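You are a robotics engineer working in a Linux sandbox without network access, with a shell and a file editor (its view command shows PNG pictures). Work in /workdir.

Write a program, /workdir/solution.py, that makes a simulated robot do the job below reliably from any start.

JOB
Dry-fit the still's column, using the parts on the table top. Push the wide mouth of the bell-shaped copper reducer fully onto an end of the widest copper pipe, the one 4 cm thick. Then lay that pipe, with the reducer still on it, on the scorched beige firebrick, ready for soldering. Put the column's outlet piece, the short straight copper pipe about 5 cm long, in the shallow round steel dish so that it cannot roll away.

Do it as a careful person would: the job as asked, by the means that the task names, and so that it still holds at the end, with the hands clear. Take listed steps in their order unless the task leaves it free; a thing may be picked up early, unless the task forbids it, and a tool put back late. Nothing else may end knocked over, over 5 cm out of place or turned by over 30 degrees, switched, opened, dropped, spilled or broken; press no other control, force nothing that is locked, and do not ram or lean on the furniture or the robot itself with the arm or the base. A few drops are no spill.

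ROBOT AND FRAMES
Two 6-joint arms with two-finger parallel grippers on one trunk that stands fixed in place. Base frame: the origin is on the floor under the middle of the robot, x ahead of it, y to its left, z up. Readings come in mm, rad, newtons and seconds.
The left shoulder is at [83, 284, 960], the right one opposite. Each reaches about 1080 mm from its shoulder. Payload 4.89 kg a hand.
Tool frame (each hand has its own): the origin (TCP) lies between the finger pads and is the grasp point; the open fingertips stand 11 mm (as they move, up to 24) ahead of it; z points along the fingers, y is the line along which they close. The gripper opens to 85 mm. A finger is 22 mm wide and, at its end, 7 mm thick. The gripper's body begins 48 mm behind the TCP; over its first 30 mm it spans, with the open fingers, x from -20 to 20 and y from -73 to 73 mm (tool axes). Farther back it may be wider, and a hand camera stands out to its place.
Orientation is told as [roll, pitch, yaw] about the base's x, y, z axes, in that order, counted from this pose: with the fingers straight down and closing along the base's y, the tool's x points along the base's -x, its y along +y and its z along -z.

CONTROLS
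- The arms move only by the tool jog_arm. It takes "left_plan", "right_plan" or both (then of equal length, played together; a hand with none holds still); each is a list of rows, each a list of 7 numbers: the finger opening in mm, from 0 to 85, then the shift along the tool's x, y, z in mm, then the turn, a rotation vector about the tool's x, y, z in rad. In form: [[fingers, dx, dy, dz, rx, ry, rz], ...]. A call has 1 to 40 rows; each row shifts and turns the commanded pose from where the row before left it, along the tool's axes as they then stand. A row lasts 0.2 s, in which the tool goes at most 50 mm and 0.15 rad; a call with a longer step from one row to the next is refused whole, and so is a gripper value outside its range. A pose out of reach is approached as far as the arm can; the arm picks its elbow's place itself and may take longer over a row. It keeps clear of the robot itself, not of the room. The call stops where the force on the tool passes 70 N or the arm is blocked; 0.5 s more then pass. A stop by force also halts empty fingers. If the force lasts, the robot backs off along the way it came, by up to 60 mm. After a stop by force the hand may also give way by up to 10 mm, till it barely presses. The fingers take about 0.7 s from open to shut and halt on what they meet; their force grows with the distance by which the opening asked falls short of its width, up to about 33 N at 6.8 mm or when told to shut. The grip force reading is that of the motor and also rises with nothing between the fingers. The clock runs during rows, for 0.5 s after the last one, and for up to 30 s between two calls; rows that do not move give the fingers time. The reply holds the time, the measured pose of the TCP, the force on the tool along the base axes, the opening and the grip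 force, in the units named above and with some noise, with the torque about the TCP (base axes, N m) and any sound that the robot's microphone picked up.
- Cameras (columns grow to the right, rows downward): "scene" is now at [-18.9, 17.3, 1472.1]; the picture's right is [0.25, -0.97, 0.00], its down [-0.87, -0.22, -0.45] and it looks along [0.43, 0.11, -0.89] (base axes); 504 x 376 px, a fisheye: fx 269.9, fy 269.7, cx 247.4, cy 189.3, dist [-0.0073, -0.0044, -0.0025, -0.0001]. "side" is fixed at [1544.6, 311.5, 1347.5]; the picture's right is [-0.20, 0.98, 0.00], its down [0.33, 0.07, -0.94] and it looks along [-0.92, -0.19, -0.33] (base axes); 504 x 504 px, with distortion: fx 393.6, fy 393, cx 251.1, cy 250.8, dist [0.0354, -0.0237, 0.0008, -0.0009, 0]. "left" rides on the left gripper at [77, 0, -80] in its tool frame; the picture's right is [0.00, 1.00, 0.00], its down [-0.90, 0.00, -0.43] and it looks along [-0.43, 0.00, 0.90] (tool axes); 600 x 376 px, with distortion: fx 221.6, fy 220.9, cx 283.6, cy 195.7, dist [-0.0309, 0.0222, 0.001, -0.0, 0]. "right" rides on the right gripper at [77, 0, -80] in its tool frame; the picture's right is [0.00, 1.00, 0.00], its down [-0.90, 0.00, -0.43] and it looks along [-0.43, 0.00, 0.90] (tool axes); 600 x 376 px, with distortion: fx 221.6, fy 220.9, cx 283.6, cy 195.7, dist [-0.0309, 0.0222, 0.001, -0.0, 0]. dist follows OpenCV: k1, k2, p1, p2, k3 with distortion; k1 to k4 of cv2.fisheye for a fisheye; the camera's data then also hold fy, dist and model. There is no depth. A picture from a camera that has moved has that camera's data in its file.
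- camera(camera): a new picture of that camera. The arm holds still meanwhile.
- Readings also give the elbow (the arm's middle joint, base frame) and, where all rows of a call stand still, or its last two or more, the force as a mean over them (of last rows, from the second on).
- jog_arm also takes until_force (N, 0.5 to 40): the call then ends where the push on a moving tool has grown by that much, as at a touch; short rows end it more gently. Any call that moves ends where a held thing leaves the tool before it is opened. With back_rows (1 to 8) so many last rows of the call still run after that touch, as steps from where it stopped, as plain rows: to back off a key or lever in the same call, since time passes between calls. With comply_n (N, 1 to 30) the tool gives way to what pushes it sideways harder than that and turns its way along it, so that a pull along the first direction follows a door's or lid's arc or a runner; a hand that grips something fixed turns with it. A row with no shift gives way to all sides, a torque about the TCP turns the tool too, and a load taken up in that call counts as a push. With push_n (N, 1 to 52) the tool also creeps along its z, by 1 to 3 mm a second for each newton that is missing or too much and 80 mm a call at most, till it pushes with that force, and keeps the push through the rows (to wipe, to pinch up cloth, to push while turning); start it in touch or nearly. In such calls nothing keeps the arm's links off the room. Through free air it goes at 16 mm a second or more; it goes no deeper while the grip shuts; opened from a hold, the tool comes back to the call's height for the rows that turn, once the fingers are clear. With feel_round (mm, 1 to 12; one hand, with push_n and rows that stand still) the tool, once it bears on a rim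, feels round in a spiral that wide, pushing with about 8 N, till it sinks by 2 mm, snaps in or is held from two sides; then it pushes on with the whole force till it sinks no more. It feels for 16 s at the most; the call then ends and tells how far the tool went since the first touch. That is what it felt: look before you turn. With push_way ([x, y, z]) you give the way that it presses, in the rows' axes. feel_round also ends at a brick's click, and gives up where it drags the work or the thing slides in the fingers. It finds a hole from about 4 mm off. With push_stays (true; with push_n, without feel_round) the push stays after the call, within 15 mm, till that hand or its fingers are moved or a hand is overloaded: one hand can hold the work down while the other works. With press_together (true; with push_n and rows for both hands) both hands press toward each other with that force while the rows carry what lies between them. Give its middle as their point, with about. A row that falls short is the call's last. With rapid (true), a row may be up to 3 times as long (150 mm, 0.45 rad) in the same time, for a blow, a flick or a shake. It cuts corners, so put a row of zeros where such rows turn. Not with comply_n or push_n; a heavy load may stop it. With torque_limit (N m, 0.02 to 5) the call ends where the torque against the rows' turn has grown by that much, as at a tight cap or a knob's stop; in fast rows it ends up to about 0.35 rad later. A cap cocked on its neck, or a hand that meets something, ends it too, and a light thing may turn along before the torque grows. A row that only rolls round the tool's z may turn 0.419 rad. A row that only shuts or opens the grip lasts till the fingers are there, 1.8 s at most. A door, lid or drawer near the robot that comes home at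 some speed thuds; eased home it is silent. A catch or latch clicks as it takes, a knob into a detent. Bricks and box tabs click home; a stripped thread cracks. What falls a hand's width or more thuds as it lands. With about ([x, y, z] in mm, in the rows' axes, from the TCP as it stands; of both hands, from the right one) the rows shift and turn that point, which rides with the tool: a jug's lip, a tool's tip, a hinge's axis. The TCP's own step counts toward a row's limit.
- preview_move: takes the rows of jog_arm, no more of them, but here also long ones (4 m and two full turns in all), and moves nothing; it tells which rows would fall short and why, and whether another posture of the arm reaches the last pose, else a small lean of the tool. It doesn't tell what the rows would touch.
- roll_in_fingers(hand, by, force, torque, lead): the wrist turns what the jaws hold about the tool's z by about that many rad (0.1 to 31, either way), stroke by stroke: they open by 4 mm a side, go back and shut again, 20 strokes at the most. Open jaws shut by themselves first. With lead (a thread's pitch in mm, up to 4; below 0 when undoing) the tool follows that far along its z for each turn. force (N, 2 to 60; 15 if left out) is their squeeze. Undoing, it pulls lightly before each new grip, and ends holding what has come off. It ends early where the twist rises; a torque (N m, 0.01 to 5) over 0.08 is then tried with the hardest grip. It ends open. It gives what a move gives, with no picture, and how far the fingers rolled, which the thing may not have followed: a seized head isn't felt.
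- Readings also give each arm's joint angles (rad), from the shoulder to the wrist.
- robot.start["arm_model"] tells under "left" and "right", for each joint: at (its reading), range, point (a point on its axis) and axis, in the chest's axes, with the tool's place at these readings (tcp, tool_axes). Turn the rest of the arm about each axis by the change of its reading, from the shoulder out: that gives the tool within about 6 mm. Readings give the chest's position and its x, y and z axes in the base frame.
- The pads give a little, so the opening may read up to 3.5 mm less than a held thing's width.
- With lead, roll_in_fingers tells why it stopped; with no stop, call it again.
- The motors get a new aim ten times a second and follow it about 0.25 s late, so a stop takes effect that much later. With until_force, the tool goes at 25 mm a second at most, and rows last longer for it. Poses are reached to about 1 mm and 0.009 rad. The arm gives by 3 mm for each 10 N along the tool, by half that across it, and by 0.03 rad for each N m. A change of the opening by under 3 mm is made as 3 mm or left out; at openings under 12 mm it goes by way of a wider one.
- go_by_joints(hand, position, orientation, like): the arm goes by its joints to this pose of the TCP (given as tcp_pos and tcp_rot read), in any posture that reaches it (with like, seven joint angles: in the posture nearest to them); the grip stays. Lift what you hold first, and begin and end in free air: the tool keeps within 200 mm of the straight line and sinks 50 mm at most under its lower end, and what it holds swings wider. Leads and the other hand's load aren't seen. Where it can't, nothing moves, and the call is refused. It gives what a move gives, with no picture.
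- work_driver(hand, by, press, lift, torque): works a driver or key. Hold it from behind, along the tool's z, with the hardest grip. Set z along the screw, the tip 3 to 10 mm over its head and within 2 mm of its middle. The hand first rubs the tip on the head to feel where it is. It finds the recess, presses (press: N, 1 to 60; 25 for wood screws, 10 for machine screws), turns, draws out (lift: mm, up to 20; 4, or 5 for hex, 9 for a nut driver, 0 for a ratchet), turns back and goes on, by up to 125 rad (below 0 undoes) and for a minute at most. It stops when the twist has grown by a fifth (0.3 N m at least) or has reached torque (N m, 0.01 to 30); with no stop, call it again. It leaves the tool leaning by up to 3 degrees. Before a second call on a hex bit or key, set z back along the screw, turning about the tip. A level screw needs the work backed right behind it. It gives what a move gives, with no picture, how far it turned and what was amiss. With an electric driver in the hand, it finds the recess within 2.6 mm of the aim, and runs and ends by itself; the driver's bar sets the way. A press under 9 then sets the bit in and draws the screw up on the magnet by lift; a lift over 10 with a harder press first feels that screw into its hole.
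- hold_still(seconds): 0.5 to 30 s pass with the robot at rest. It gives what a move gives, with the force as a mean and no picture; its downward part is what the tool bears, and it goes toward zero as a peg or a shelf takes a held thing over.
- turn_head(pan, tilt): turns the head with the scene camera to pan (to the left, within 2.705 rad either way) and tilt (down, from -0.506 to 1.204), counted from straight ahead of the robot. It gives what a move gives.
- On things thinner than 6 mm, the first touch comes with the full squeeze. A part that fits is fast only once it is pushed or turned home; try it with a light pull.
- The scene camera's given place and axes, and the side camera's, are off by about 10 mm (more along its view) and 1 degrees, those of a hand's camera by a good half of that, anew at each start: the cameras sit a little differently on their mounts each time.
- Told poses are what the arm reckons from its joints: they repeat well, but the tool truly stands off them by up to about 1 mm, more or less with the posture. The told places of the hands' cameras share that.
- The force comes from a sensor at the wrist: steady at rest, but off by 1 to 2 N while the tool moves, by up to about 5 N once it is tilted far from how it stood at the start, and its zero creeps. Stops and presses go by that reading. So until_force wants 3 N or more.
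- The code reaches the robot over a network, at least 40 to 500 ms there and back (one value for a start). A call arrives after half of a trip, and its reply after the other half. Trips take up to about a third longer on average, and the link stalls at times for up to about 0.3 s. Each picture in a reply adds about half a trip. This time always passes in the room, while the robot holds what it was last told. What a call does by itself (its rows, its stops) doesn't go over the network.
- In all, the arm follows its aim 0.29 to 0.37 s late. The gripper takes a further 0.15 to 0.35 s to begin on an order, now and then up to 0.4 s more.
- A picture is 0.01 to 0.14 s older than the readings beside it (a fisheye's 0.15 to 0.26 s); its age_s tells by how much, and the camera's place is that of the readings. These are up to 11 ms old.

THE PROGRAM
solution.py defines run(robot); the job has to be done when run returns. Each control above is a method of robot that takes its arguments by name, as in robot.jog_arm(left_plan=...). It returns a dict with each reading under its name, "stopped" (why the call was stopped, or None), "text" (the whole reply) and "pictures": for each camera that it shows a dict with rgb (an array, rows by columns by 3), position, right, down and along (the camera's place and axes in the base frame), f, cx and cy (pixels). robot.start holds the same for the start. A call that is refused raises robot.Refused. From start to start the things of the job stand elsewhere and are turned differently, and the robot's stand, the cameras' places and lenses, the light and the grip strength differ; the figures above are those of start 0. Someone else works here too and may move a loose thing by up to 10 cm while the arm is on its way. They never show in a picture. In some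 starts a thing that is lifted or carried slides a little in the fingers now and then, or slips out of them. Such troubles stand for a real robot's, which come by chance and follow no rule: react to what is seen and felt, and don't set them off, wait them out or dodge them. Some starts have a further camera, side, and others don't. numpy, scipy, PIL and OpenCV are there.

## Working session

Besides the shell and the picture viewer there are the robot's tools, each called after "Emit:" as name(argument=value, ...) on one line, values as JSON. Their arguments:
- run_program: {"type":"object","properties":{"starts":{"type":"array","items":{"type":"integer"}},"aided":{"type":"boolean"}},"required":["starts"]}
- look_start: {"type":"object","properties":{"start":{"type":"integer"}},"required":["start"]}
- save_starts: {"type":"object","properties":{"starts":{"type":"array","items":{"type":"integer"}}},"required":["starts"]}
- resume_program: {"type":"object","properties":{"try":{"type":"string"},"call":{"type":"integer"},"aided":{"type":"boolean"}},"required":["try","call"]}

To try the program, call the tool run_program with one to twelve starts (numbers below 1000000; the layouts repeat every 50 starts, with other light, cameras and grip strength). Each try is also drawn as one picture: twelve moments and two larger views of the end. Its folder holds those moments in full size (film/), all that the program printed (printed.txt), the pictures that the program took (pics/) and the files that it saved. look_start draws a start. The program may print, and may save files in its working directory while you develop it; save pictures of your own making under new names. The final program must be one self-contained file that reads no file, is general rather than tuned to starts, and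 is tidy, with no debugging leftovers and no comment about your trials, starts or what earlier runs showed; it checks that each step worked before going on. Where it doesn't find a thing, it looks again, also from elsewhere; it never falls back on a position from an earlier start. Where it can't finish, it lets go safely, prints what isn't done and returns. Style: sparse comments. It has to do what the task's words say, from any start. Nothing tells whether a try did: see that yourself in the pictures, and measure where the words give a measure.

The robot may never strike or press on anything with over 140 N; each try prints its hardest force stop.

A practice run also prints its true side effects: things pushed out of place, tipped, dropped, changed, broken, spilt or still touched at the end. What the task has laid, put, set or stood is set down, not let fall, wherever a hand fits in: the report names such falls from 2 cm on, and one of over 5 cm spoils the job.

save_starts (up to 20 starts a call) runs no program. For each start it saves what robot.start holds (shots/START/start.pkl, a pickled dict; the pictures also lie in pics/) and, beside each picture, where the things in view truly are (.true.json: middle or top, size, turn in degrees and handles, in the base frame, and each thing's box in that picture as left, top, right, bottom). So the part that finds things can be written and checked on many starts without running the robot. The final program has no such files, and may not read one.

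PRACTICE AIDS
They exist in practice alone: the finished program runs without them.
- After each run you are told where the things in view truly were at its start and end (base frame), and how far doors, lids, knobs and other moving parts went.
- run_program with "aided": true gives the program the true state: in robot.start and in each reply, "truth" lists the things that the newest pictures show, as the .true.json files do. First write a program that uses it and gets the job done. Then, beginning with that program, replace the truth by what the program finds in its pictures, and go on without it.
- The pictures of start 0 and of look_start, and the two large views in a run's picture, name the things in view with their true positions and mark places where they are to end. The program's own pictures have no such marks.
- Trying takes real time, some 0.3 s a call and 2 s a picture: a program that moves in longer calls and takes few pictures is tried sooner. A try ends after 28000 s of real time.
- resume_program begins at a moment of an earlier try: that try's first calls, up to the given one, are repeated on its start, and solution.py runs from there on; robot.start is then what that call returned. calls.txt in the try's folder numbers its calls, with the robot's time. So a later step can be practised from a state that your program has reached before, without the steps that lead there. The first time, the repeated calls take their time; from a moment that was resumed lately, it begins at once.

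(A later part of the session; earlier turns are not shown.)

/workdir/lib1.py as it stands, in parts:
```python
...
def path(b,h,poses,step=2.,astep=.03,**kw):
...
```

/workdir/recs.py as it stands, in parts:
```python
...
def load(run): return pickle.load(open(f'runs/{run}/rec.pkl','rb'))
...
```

View /workdir/tmp/fs49.png

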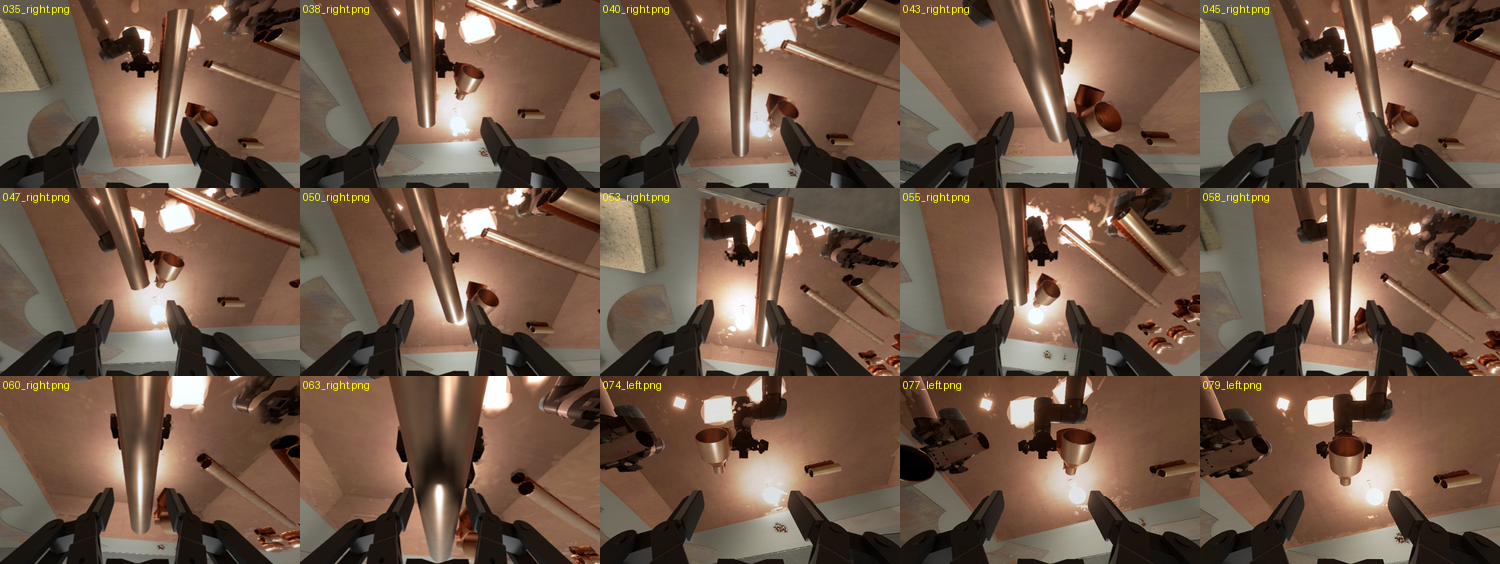

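View /workdir/tmp/fs45.png

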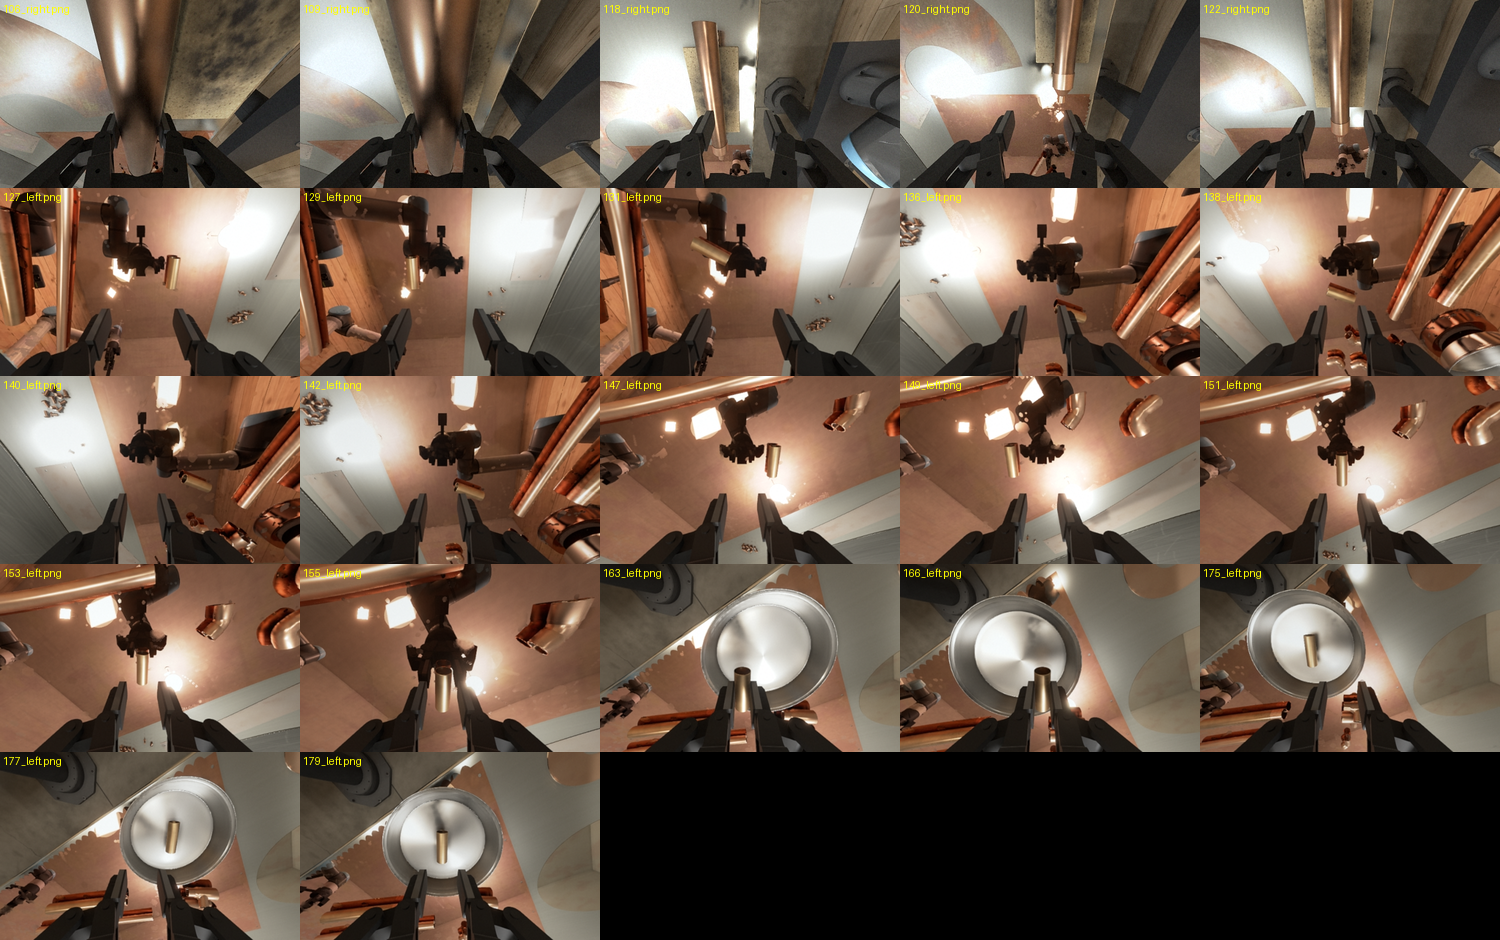

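View /workdir/tmp/fs43.png

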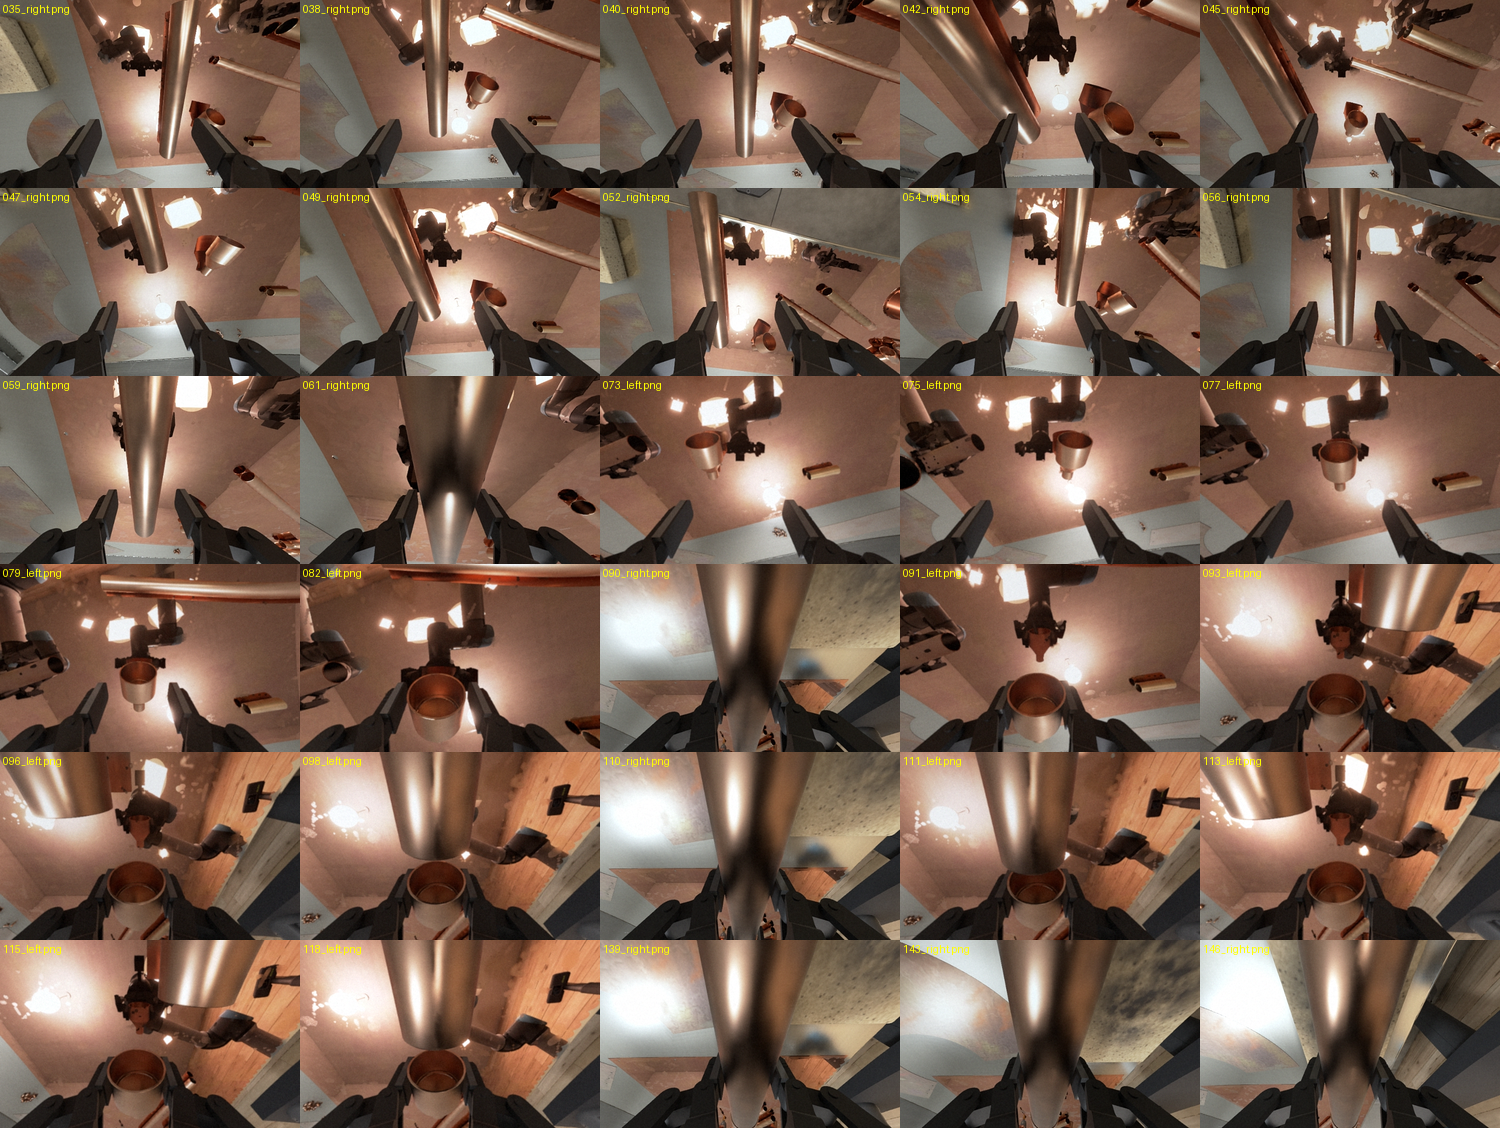

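View /workdir/tmp/fs40.png

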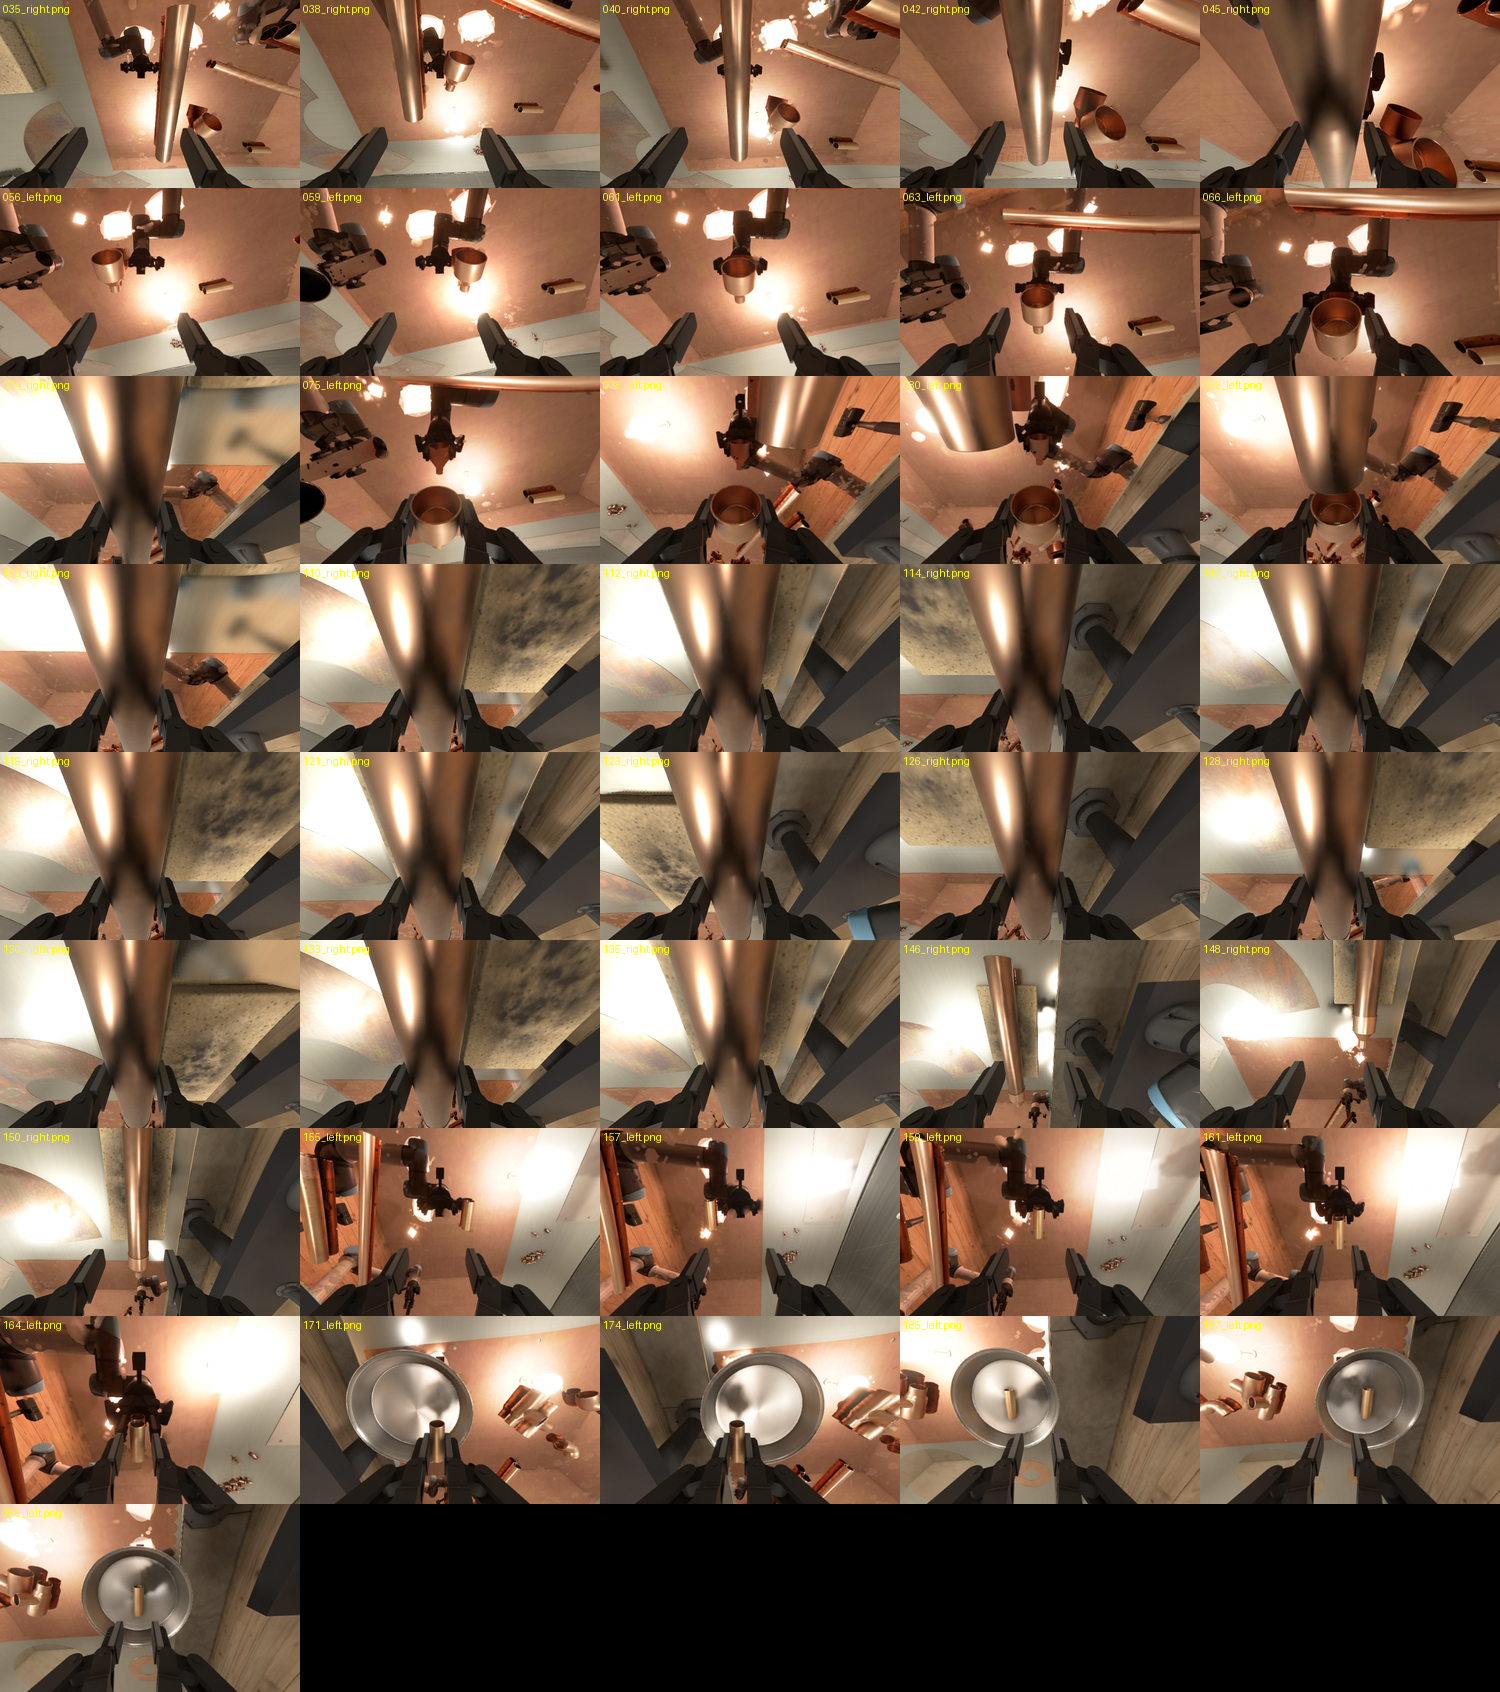

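View /workdir/tmp/fs41.png

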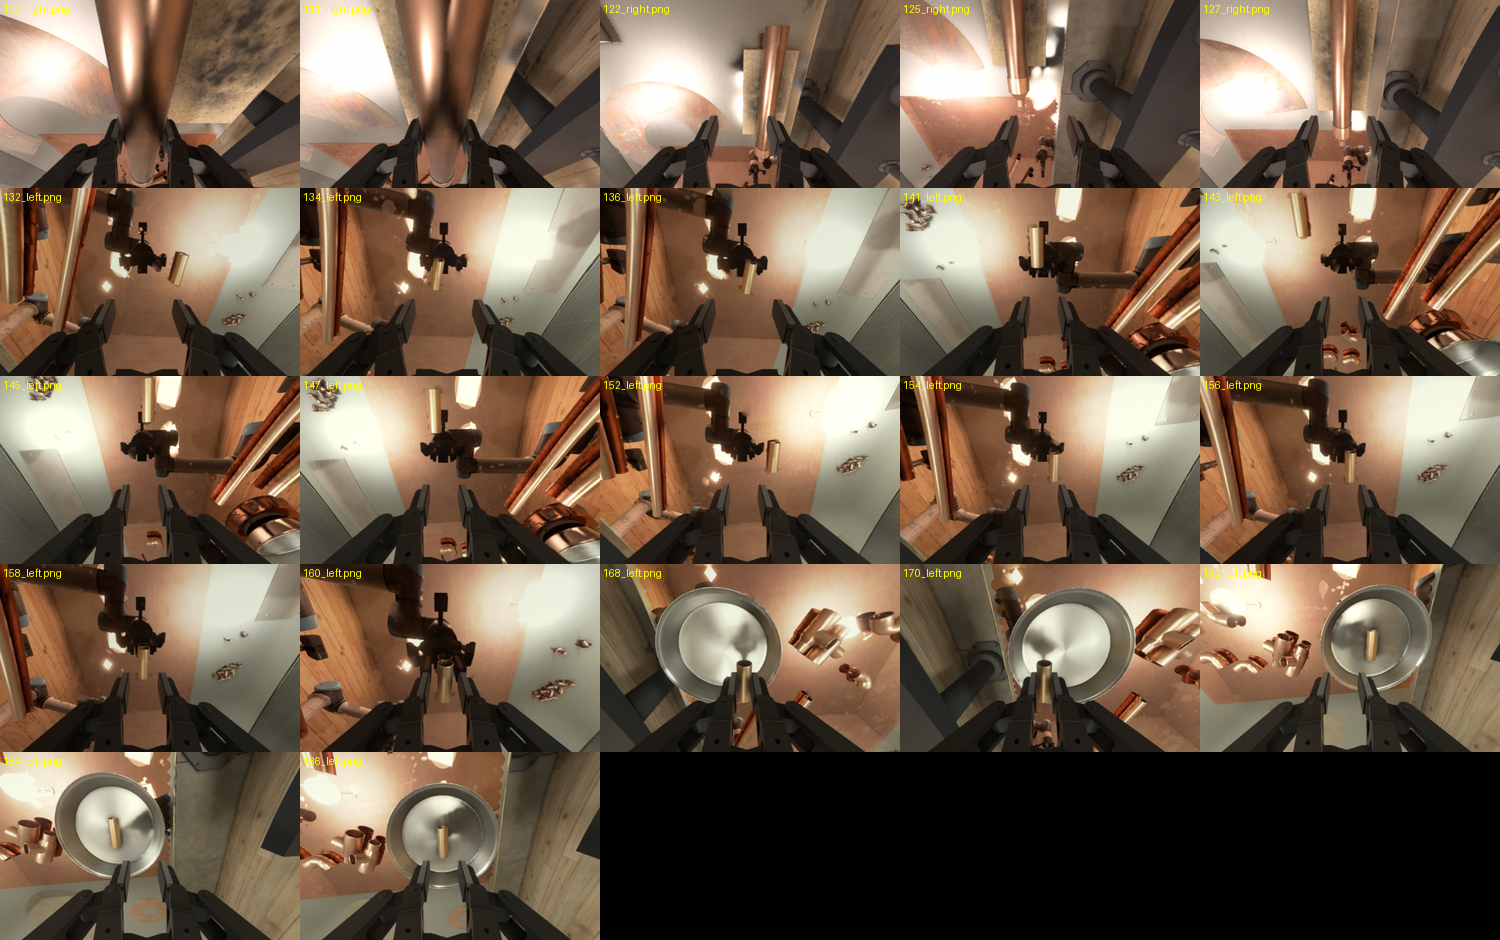

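View /workdir/tmp/fs44.png

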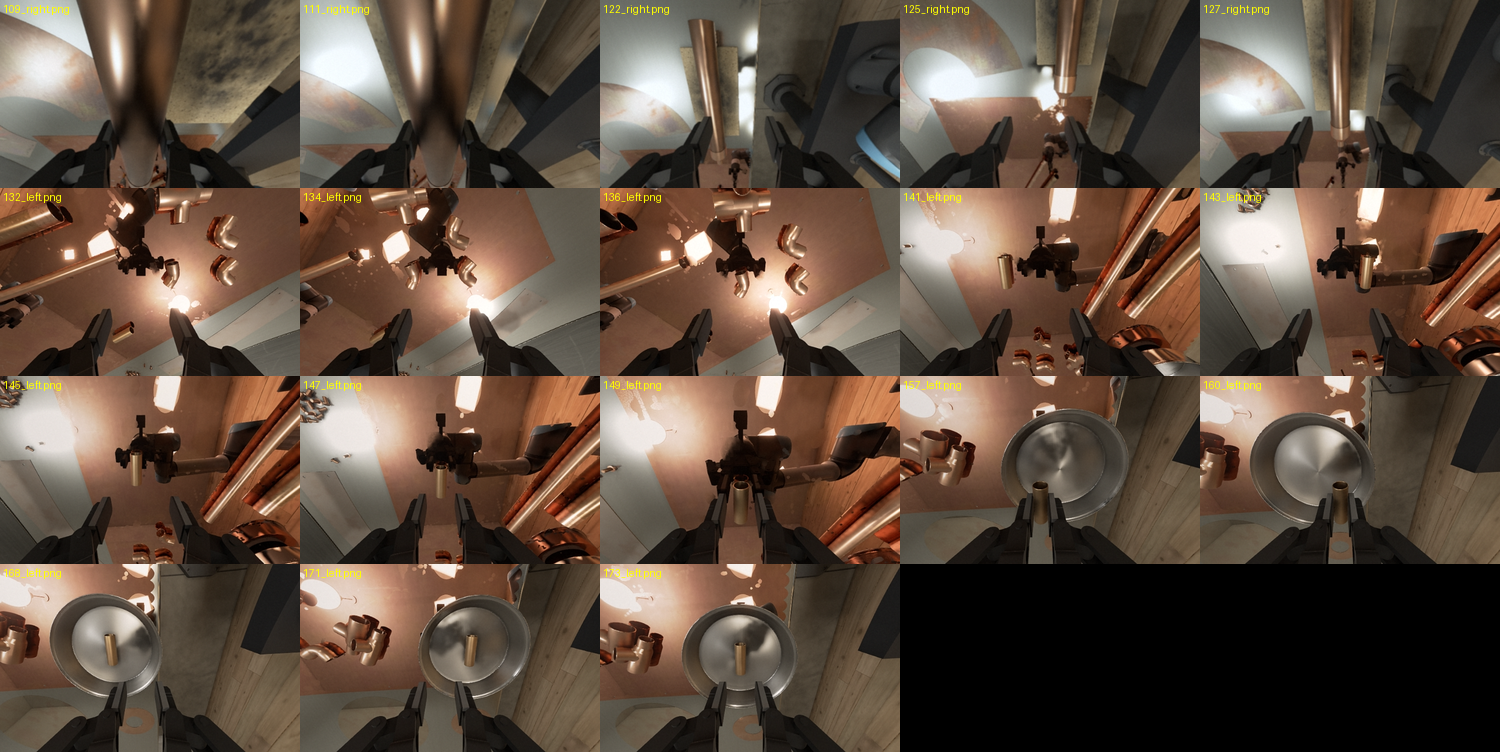

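```bash
cd /workdir && sed -n 1,16p solution.py; sed -n 108,160p solution.py; sed -n 230,402p solution.py; sed -n 443,457p solution.py; sed -n 511,533p solution.py; sed -n 683,748p solution.py
```

```text
"""Dry-fits the still's column: reducer onto the wide pipe, pipe onto the firebrick, outlet piece into the dish.

Things are found by matching their outlines to the edges in several pictures of the hand cameras.
A pose is (x, y, z, yaw, rise): a thing's middle and the way its axis points. Units: mm, rad, N.
"""
import cv2
import numpy as np
from scipy.ndimage import gaussian_filter1d
from scipy.spatial.transform import Rotation as Rot

UP = np.array([0., 0., 1.])
F32 = np.float32
BLURS = (0.6, 1.3, 2.6, 5.0)
RANDOM = np.random.default_rng(0)


class View:
    """An undistorted picture with its camera's place; hulls are convex things that block the sight."""

    def __init__(self, rgb, lens, position, axes, hulls=()):
        self.rgb, self.lens, self.position, self.axes = rgb, lens, position, axes
        self.free = np.zeros(rgb.shape[:2], F32)
        self.free[4:-4, 4:-4] = 1
        for hull in hulls:
            hull = hull[self.local(hull)[:, 2] > 20]
            if len(hull) > 2:
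                cv2.fillConvexPoly(self.free, cv2.convexHull(np.round(self.project(hull)).astype(np.int32)), 0)
        self.edges = edge_field(rgb) * self.free[..., None]
        self.fields = {}

    def field(self, level):
        if level not in self.fields:
            edges = blur(self.edges, BLURS[level]) * np.hypot(1, 1.1 * BLURS[level])
            edges /= np.sqrt(0.6 + (edges ** 2).sum(2, keepdims=True))
            self.fields[level] = np.dstack([edges * self.free[..., None], self.free]).astype(F32)
        return self.fields[level]

    def local(self, points):
        return (points - self.position) @ self.axes

    def pixels(self, x, y, z):
        (fx, _, cx), (_, fy, cy), _ = self.lens.tolist()
        ahead = np.maximum(z, 20)
        return np.where(z > 20, fx * x / ahead + cx, -9), fy * y / ahead + cy

    def project(self, points):
        return np.stack(self.pixels(*np.moveaxis(self.local(points), -1, 0)), -1)

    def covers(self, points, size):
        x, y, z = self.local(points).T
        height, width = self.free.shape
        return ((z > -size) & (x * x + y * y + z * z < (450 + size) ** 2)
                & (np.abs(x) < 0.5 * width / self.lens[0, 0] * z + 1.7 * size)
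                & (np.abs(y) < 0.5 * height / self.lens[1, 1] * z + 1.4 * size))

    def colours(self, points):
        u, v = np.clip(self.project(points), 0, np.array(self.free.shape[::-1]) - 1).astype(int).T
        return self.rgb[v, u][self.free[v, u] > 0]

    def evidence(self, points, tangents, level):
        """How well edges run along the tangents at the points (camera's axes), and which points are in sight."""
        (x, y, z), (tx, ty, tz) = points, tangents
        u, v = (np.clip(w, -9, 9e3).astype(F32) for w in self.pixels(x, y, z))
        got = cv2.remap(self.field(level), u, v, cv2.INTER_LINEAR)
        du, dv = tx * z - x * tz, ty * z - y * tz
        return (got[..., 0] * (dv * dv - du * du) - 2 * got[..., 1] * du * dv) / (du * du + dv * dv + 1e-6), got[..., 2]


def table_height(views, low, high):
        return points + centre.T[..., None], tangents, np.ones(points.shape[1:], F32)


def match(views, shape, poses, level=1):
    """Share of the outline that the views bear out; edges at points of negative weight count against it."""
    poses = np.atleast_2d(poses)
    centres, axes = poses[:, :3], axis_of(poses)
    found, seen, whole = np.zeros((3, len(poses)))
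    for view in views:
        near = np.nonzero(view.covers(centres, shape.size))[0]
        for first in range(0, len(near), 2000):
            some = near[first:first + 2000]
            local = view.local(centres[some]), axes[some] @ view.axes, UP @ view.axes
            points, tangents, weights = shape.outline(*(w.astype(F32) for w in local))
            edge, free = view.evidence(points, tangents, level)
            found[some] += (np.where(weights < 0, np.maximum(edge, 0), edge) * weights).sum(1)
            weights = np.maximum(weights, 0)
            seen[some] += (free * weights).sum(1)
            whole[some] = np.maximum(whole[some], weights.sum(1))
    return found / (seen + 0.5 * whole + 1e-6)


def refine(views, shape, start, spread, levels=(2, 1, 0), doubt=np.inf, lowest=-np.inf):
    """The pose near the start that fits best; the lowest height keeps it off its mirror image."""
    def merit(poses, level):
        cost = 0.01 * (((poses - start) / doubt) ** 2).sum(1) + 0.1 * np.maximum(lowest - poses[:, 2], 0)
        return match(views, shape, poses, level) - cost

    pose = start
    for i, level in enumerate(levels):
        pose = climb(lambda poses: merit(poses, level), pose, np.array(spread) * 0.5 ** i)
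    return pose


# ---------------------------------------------------------------- the gripper as its own camera sees it

# Edges of one fully open finger and of the palm, in the tool's frame.
HALF_GRIPPER = np.array([
    ((11, 43.5, 7.2), (11, 48.4, 7.2)), ((11, 49.1, -25), (11, 49.1, 5)), ((-11, 42.7, -26), (-11, 42.7, 5)),
    ((8, 42.6, 10.1), (-8, 42.6, 10.1)), ((11, 44.1, -25), (11, 44.1, 5)), ((11, 44, -26.8), (11, 48.4, -26.8)),
    ((9, 54.2, -25), (9, 54.2, -7)), ((13.5, 7.5, -50.2), (13.5, 13.7, -50.2)),
    ((13.5, 1, -51.8), (13.5, 6, -50.5)), ((13.5, 14.3, -50.7), (13.5, 14.3, -52.7))])
GRIPPER = Wire(1, np.r_[HALF_GRIPPER, HALF_GRIPPER * [1, -1, 1]])


def true_mount(view):
    """A hand camera's place and axes in the tool's frame, corrected by where it sees the open fingers."""
    points, tangents = view.local(GRIPPER.points.T).T, view.axes.T @ GRIPPER.tangents

    def merit(fixes, level):
        back = Rot.from_rotvec(-fixes[:, 3:]).as_matrix()
        seen = (np.moveaxis(back @ w, 1, 0) for w in (points - fixes[:, :3, None], tangents))
        return view.evidence(*seen, level)[0].mean(1) - 0.004 * ((fixes[:, 3:] / 0.007) ** 2).sum(1)

    fixes = grid(range(-22, 23, 2), range(-22, 23, 2), range(-24, 25, 3), [0], [0], [0])
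    fix = fixes[np.argmax(merit(fixes, 2))]
    for level, scale in ((2, 1), (1, 0.6), (0, 0.4)):
        fix = climb(lambda tried: merit(tried, level), fix, scale * np.array([1.5, 1.5, 2, 0.008, 0.008, 0.008]), 15)
    if merit(fix[None], 0)[0] < 0.35:
        return view.position, view.axes
    return view.position + view.axes @ fix[:3], view.axes @ Rot.from_rotvec(fix[3:]).as_matrix()


def fingertip(gap):
    """How far the fingertips stand ahead of the TCP at this opening."""
    return 24.3 - 13.3 * (max(gap, 0) / 85) ** 2.1


def gripper_hulls(gap):
    half, tip = gap / 2, fingertip(gap)
    finger = [grid((-12, 12), (half - 0.5, half + 8), (tip - 38, tip + 0.5)),
              grid((-10, 10), (half + 2, half + 13), (tip - 40, tip - 9)),
              np.r_[grid((-17, 17), (half + 1, half + 32), (tip - 40, tip - 50)), grid((-19, 19), (8, 58), [-75])]]
    return [grid((-20, 20), (-40, 40), (-51, -70))] + [hull * [1, side, 1] for hull in finger for side in (-1, 1)]


# ---------------------------------------------------------------- the things of the job

PIPE_R, PIPE_HALF = 20.65, 154.5
REDUCER_R, REDUCER_HALF, SOCKET = 22.1, 34., 27.5
OUTLET_R, OUTLET_HALF = 7.5, 23.2
BRICK_HALF = (114.3, 57.1, 16.)
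DISH_R, DISH_HALF, DISH_FLOOR = 74., 21., -7.
SEATED = PIPE_HALF + REDUCER_HALF - SOCKET

PIPE_END = Turned(2, [(-70, PIPE_R, 0, PIPE_R, 1)], [(0, PIPE_R, 1, 2)])
PIPE_STRETCH = Turned(14, [(-50, PIPE_R, 50, PIPE_R, 1)])
LOW, HIGH = np.array([300, -720]), np.array([1020, 720])


def turned(spacing, parts):
    return Turned(spacing, *(sum(lists, []) for lists in zip(*parts)))


class Thing:
    """What a thing looks like, how to search for it and look at it, and where it was last seen."""

    sure = 0.22
    rests = ()          # (height of the middle, rise) in which it can lie
    stands = ()         # (ahead, aside, height) of the TCP for close views
    step, yaws, level, descent = 5, (0,), 2, (2, 1)
    spread = (3, 3, 2, 0.1, 0.05)
    width = reach = weight = 0.
    either_way = True

    def __init__(self, name, outline, parts, coarse, fine):
        self.name = name
        self.fine, self.coarse = outline(fine, parts), outline(coarse, parts)
        self.parts = [outline(fine, [part]) for part in parts]
        self.pose, self.leads, self.fell = None, [], False

    @property
    def heavy(self):
        """Whether the wrist can feel its weight."""
        return self.weight > 2

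    def certainty(self, views, pose):
        """Low unless every part of the outline is seen."""
        return (match(views, self.fine, pose)[0] + min(match(views, part, pose)[0] for part in self.parts)) / 2

    def coppery(self, views, pose):
        """A small bonus for copper things where the colour bears them out."""
        points = pose[:3] + np.linspace(-self.reach, self.reach, 9)[:, None] * axis_of(pose)
        colours = np.concatenate([view.colours(points) for view in views] + [np.zeros((1, 3))])
        return np.clip(np.median((colours[:, 0] - colours[:, 2]) / (colours.sum(1) + 30)), 0, 0.13) if self.width else 0

    def settle(self, views, pose, table, levels=(2, 1, 0)):
        lowest = table + min(height for height, _ in self.rests) - 2
        pose = refine(views, self.fine, pose, self.spread, levels, np.array([np.inf, np.inf, 8, np.inf, 0.15]), lowest)
        return self.certainty(views, pose), pose

    def promising(self, views, places):
        """The places around which the views show the most edges."""
        total, count = np.zeros((2, len(places)))
        for view in views:
            density = np.sqrt(blur((view.field(1)[..., :2] ** 2).sum(2), 7))
            u, v = np.clip(view.project(places), 0, np.array(density.shape[::-1]) - 1).astype(int).T
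            free = view.free[v, u] * view.covers(places, 0)
            total += density[v, u] * free
            count += free
        return places[np.argsort(-total / (count + 0.5))[:max(4000, len(places) // 5)]]

    def complete(self, _views, seed):
        return seed

    def search(self, views, table, low=LOW, high=HIGH, lifts=(0,)):
        """Candidates (certainty, pose), best first, for the thing lying within a box."""
        xy = grid(*(np.arange(a, b, self.step) for a, b in zip(low, high)))
        seeds = []
        for height, rise in self.rests:
            for lift in lifts:
                places = self.promising(views, np.c_[xy, np.full(len(xy), table + lift + height)])
                yaws = self.yaws if abs(rise) < 1 else [0]
                seeds += [np.c_[places, np.tile([np.radians(yaw), rise], (len(places), 1))] for yaw in yaws]
        seeds = np.concatenate(seeds)
        seeds = seeds[np.argsort(-match(views, self.coarse, seeds, self.level))[:5000]]
        found = []
        while len(seeds) and len(found) < 14:
            found.append(self.settle(views, self.complete(views, seeds[0]), table, self.descent))
            apart = np.linalg.norm(seeds[:, :3] - seeds[0, :3], axis=1) > 0.5 * self.coarse.size
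            seeds = seeds[apart | (axis_of(seeds) @ axis_of(seeds[0]) < 0.8)]
        distinct = []
        for certainty, pose in sorted(found, key=lambda one: -one[0] - self.coppery(views, one[1])):
            if all(np.linalg.norm(pose[:3] - other[:3]) > 25 for _, other in distinct):
                distinct.append((certainty, pose))
        return distinct

    def hull(self, pose):
        r = self.width / 2 + 3
        ring = direction(np.arange(12) * np.pi / 6)[:, [2, 0, 1]] * r
        rings = np.concatenate([ring + [s, 0, 0] for s in np.linspace(-self.reach, self.reach, 24)])
        return pose[:3] + rings @ frame(axis_of(pose), UP + 1e-6).T



class Column(Pipe):
    """The wide pipe with the reducer on the end that its axis points to."""

    stands = ((-45, 60, 140), (150, -50, 140), (50, 0, 120))
    reach, weight = SEATED + REDUCER_HALF, 5.2
    balance = 25.
    either_way = False

    def __init__(self):
        sides = [(SEATED - s0, r0, SEATED - s1, r1, 1.5) for s0, r0, s1, r1, _ in Reducer.sides]
        rims = [(SEATED - s, r, -facing, 1) for s, r, facing, _ in Reducer.rims[1:]]
        super().__init__('pipe with the reducer', PIPE_HALF - SOCKET, (sides, rims))

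class Brick(Thing):
    rests = ((BRICK_HALF[2], 0),)
    stands = ((60, 95, 70), (20, 0, 70))
    step, yaws, level = 10, range(0, 180, 6), 3
    spread = (5, 5, 3, 0.04, 0)

    def __init__(self):
        a, b, c, d = grid((-1, 1), (-1, 1), [1]) * BRICK_HALF
        parts = [[(a, c)], [(b, d)], [(a, b), (c, d)]]
        super().__init__('firebrick', lambda spacing, some: Wire(spacing, sum(some, [])), parts, 28, 6)

    def distance(self, point):
        """How far a point lies outside the brick, seen from above."""
        local = (point - self.pose[:3]) @ frame(axis_of(self.pose), UP)
        return np.linalg.norm(np.maximum(np.abs(local) - BRICK_HALF, 0)[:2])

    def promising(self, _views, places):
        return places


# ---------------------------------------------------------------- the robot

WRIST, REACH, WINDING = 242., 895., 2.8
        return self.force

    def take(self, thing):
        self.load = thing
        self.hold = pose_of((thing.pose[:3] - self.position) @ self.axes, axis_of(thing.pose) @ self.axes)

    def load_pose(self):
        return pose_of(self.position + self.axes @ self.hold[:3], self.axes @ axis_of(self.hold))

    def placing(self, pose):
        """The hand's position and axes that give its load this pose, with the jaws closing level."""
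        axes = frame(axis_of(pose), UP) @ frame(axis_of(self.hold), -UP).T
        return pose[:3] - axes @ self.hold[:3], axes

    def has_lost_load(self, stop):
        return self.load is not None and (self.gap < 4 or ('left the tool' in stop and f'{self.name} hand' in stop))

    def let_go(self, fell=False):
        thing, self.load = self.load, None
        thing.pose, thing.fell = self.load_pose(), fell
        return thing

    def shoot(self):
        picture = self.body.call('camera', camera=self.name)['pictures'][self.name]
        return *undistort(picture), self.position, self.axes, self.gap

    def room_view(self, shot):
        rgb, lens, position, axes, gap = shot
        hulls = gripper_hulls(gap) + ([self.load.hull(self.hold)] if self.load else [])
        hulls = [position + hull @ axes.T for hull in hulls]
        return View(rgb, lens, position + axes @ self.mount[0], axes @ self.mount[1], hulls)

    def look(self):
        shot = self.shoot()
        if self.load:
            self.see_load(shot)
        return self.room_view(shot)

    def calibrate(self, shots):
        self.mount = true_mount(View(np.mean([shot[0] for shot in shots], 0), shots[0][1], *self.told_mount))

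    def see_load(self, shot):
        """Measures how the load sits between the fingers; tells whether it is held well."""
        views, shape = [View(*shot[:2], *self.mount)], self.load.held
        lengthwise = [0] if isinstance(self.load, Pipe) else np.arange(-9, 10, 1.5)
        slides = grid(lengthwise, [0], np.arange(-10, 15, 1.5), [0], np.arange(-0.36, 0.37, 0.04))
        poses = self.hold * [1, 0, 1, 1, 1] + slides
        poses[:, 3] = np.pi / 2 * np.round(poses[:, 3] / (np.pi / 2))
        best = poses[np.argmax(match(views, shape, poses))]
        spread = np.array([1. if len(lengthwise) > 1 else 0, 0.7, 1, 0.01, 0.03])
        best = refine(views, shape, best, spread, (1, 0))
        if match(views, shape, best)[0] < 0.2:
            return False
        self.hold = best
        return self.gap > self.load.width - 4


# ---------------------------------------------------------------- the job

OVERVIEW, CRUISE = 190., 170.       # a free hand's TCP over the table
CLEARANCE = 58.                     # a load's underside over the table
PIPE_LEAN, REDUCER_LEAN = 0.26, 0.12
HOOK = np.radians(18)
GIVE, HOLDER_GIVE = 0.66, 0.38      # mm for each newton between the hands: both arms together, the held pipe alone
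```

```bash
cd /workdir && sed -n '/def retry/,$p' solution.py; cat runs/026_start40/pics/110_right.json; echo; sed -n 84,125p runs/026_start40/calls.txt | tr '\n' ';'; ls shots | tr '\n' ' '; ls tmp/*.py | tr '\n' ' '; cat build.sh
```

```text
    def retry(step, tries):
        """Runs a step until it works; returns what went wrong last, if it never did."""
        reason = None
        for _ in range(tries):
            try:
                step()
                return None
            except (Trouble, ValueError) as trouble:
                reason = str(trouble)
        return reason

    def run(self):
        steps = (('push the reducer onto the wide pipe', self.join),
                 ('lay the pipe with the reducer on the firebrick', self.lay_column),
                 ('put the short pipe in the dish', self.stow_outlet))
        blind = self.retry(self.survey, 2)
        undone = []
        for words, step in steps:
            if blind or (step == self.lay_column and not self.joined):
                reason = blind or 'the reducer is not on the pipe'
            else:
                reason = self.retry(step, 6)
            if reason:
                undone.append(f'Not done: {words} ({reason}).')
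                self.free_hands()
        self.free_hands()
        print('\n'.join(undone) or 'Done.')


def run(robot):
    Job(robot).run()
{"position": [645.0, -463.4, 1036.7], "right": [-1.0, -0.0048, -0.0038], "down": [-0.0061, 0.7749, 0.632], "along": [0.0, 0.632, -0.7749], "f": 221.6, "cx": 283.6, "cy": 195.7, "fy": 220.9, "dist": [-0.0309, 0.0222, 0.001, -0.0, 0], "model": "radial", "age_s": 0.038}
84 167.5 s jog_arm;85 168.9 s jog_arm;86 170.7 s jog_arm;87 171.1 s camera;88 172.3 s jog_arm;89 176.5 s jog_arm;90 179.4 s jog_arm;91 179.6 s camera;92 182.0 s jog_arm;93 182.2 s camera;94 185.3 s jog_arm;95 185.5 s camera;96 188.0 s jog_arm;97 188.2 s camera;98 191.2 s jog_arm;99 191.4 s camera;100 193.8 s jog_arm;101 194.0 s camera;102 197.3 s jog_arm;103 197.5 s camera;104 200.9 s jog_arm;105 201.2 s camera;106 204.6 s jog_arm;107 204.8 s camera;108 208.2 s jog_arm;109 208.4 s camera;110 213.4 s jog_arm;111 213.6 s camera;112 216.1 s jog_arm;113 216.2 s camera;114 217.6 s jog_arm;115 218.8 s jog_arm;116 220.8 s jog_arm;117 222.1 s jog_arm;118 223.1 s jog_arm;119 224.4 s jog_arm;120 226.7 s jog_arm;121 228.5 s jog_arm;122 230.0 s jog_arm;123 230.3 s camera;124 232.6 s jog_arm;125 232.8 s camera;0 1 10 11 12 13 14 15 16 17 18 19 2 20 21 22 23 24 25 26 27 28 29 3 30 31 32 33 34 35 36 37 38 39 4 5 6 7 8 9 tmp/core_018.py tmp/core_020.py tmp/core_025.py tmp/e1.py tmp/ed1.py tmp/ed2.py tmp/ed3.py tmp/ed4.py tmp/ed5.py tmp/final_026.py tmp/inj.py tmp/inj2.py tmp/inj3.py tmp/inj4.py tmp/sheet_final.py #!/bin/bash
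cd /workdir
cat src/a_vision.py src/b_things.py src/c_arms.py src/d_job.py > core.py
if [ "$1" = final ]; then cp core.py solution.py; else cat core.py src/z_dev.py $1 > solution.py; fi
python3 -c "import core"
```

```bash
cd /workdir && sed -n 86,106p solution.py; sed -n 537,586p solution.py; cat > tmp/brick40.py <<'E'
import sys, json, glob, os
sys.path.insert(0,'/workdir')
import numpy as np, cv2
from PIL import Image
import importlib.util
spec=importlib.util.spec_from_file_location('sol','/workdir/tmp/final_026.py'); S=importlib.util.module_from_spec(spec); spec.loader.exec_module(S)
d=sys.argv[1]
for f in sorted(glob.glob(d+'/pics/*_right.json')):
    j=json.load(open(f)); print(os.path.basename(f), j['position'], j['along'])
E
python3 tmp/brick40.py runs/026_start40 | tail -22
```

```text
def undistort(picture):
    lens = np.array([[picture['f'], 0, picture['cx']], [0, picture.get('fy', picture['f']), picture['cy']], [0, 0, 1]])
    rgb = np.ascontiguousarray(picture['rgb'], dtype=F32)
    distortion = np.array(picture.get('dist', np.zeros(5)), float)
    maps = cv2.initUndistortRectifyMap(lens, distortion, None, lens, rgb.shape[1::-1], cv2.CV_32FC1)
    return cv2.remap(rgb, *maps, cv2.INTER_CUBIC, borderMode=cv2.BORDER_REPLICATE), lens


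def edge_field(rgb):
    """Thin edges as a double-angle vector field, nearly independent of their contrast."""
    smooth = blur(rgb, 0.8)
    grey = smooth.mean(2, keepdims=True)
    smooth = grey + 1.8 * (smooth - grey)
    gx, gy = (cv2.Sobel(smooth, cv2.CV_32F, i, 1 - i) / 8 for i in (1, 0))
    xx, yy, xy = (gx * gx).mean(2), (gy * gy).mean(2), (gx * gy).mean(2)
    power = xx + yy + 1e-6
    size = np.sqrt(power)
    around = blur(size, 2.0)
    ridge = np.clip((size - 0.9 * around) / (0.5 * around + 1.2), 0, 1)
    return np.dstack([(xx - yy) / power * ridge, 2 * xy / power * ridge])

class Body:
    """The robot's controls, with its latest readings."""

    def __init__(self, robot):
        self.robot, self.state = robot, dict(robot.start)
        self.left, self.right = self.arms = Arm(self, 'left', 1), Arm(self, 'right', -1)
        self.snapped = False

    def call(self, control, **arguments):
        try:
            reply = getattr(self.robot, control)(**arguments)
        except self.robot.Refused as refusal:
            raise Trouble(f'{control} was refused: {refusal}') from refusal
        self.state.update(reply)
        heard = ' '.join(line for line in reply['text'].splitlines() if line.startswith('heard'))
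        self.snapped = (self.snapped or 'snap' in heard) and 'pop' not in heard
        lost = [arm.let_go(fell=True) for arm in self.arms if arm.has_lost_load(reply.get('stopped') or '')]
        if lost:
            raise Trouble(f'the {lost[0].name} slipped out of the fingers')
        return reply

    def jog(self, plans, **options):
        """Plays each arm's rows; tells whether an expected touch ended them."""
        length = max(len(rows) for rows in plans.values())
        for first in range(0, length, 40):
            arguments = {f'{arm.name}_plan': [[float(value) for value in (arm.opening, *row)]
                                              for row in (rows + [STILL] * length)[first:min(first + 40, length)]]
                         for arm, rows in plans.items()}
            stop = self.call('jog_arm', **arguments, **options)['stopped']
            if stop and 'until_force' in options and 'as much as was asked' in stop:
                return True
            if stop:
                raise Trouble(stop)
        return False


class Arm:
    def __init__(self, body, name, side):
        self.body, self.name, self.side = body, name, side
        state = body.state
        self.shoulder = np.array(state['chest position']) + state['arm_model'][name]['point'][0]
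        picture = state['pictures'][name]
        axes = Rot.from_matrix(np.c_[picture['right'], picture['down'], picture['along']]).as_matrix()
        self.mount = self.told_mount = (picture['position'] - self.position) @ self.axes, self.axes.T @ axes
        self.opening = 85.
        self.load = self.hold = None

    @property
    def other(self):
        return self.body.left if self is self.body.right else self.body.right
035_right.json [537.3, -114.7, 1121.9] [0.4311, -0.0362, -0.9016]
038_right.json [669.0, -13.2, 1121.2] [0.431, -0.0265, -0.902]
040_right.json [576.9, -57.4, 1102.6] [0.4256, -0.0281, -0.9045]
042_right.json [572.7, -56.9, 1019.7] [0.6401, -0.0475, -0.7668]
045_right.json [572.6, -56.8, 975.1] [0.6404, -0.0475, -0.7666]
074_right.json [652.2, -327.4, 1033.2] [0.0008, 0.65, -0.7599]
105_right.json [652.8, -326.8, 1032.8] [0.0005, 0.6471, -0.7624]
110_right.json [645.0, -463.4, 1036.7] [0.0, 0.632, -0.7749]
112_right.json [550.2, -502.5, 1036.7] [-0.0035, 0.6318, -0.7751]
114_right.json [456.0, -429.4, 1035.1] [0.0018, 0.6372, -0.7708]
117_right.json [551.3, -470.4, 1035.4] [0.002, 0.6371, -0.7708]
119_right.json [643.7, -464.6, 1033.9] [0.0053, 0.6356, -0.772]
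121_right.json [548.1, -503.6, 1033.9] [0.0014, 0.6355, -0.7721]
123_right.json [460.3, -582.9, 1035.8] [-0.002, 0.6357, -0.772]
126_right.json [460.1, -402.5, 1036.0] [-0.0022, 0.6356, -0.772]
128_right.json [639.5, -404.6, 1035.7] [0.0045, 0.6379, -0.7702]
130_right.json [639.5, -583.2, 1035.2] [0.0049, 0.638, -0.77]
133_right.json [643.8, -464.3, 1032.7] [-0.0077, 0.6398, -0.7685]
135_right.json [550.1, -504.6, 1033.5] [-0.0025, 0.6389, -0.7693]
146_right.json [488.4, -547.5, 1161.8] [0.0033, 0.4342, -0.9008]
148_right.json [598.6, -350.8, 1161.0] [-0.0044, 0.4272, -0.9041]
150_right.json [549.1, -452.4, 1142.5] [-0.0021, 0.4313, -0.9022]
```

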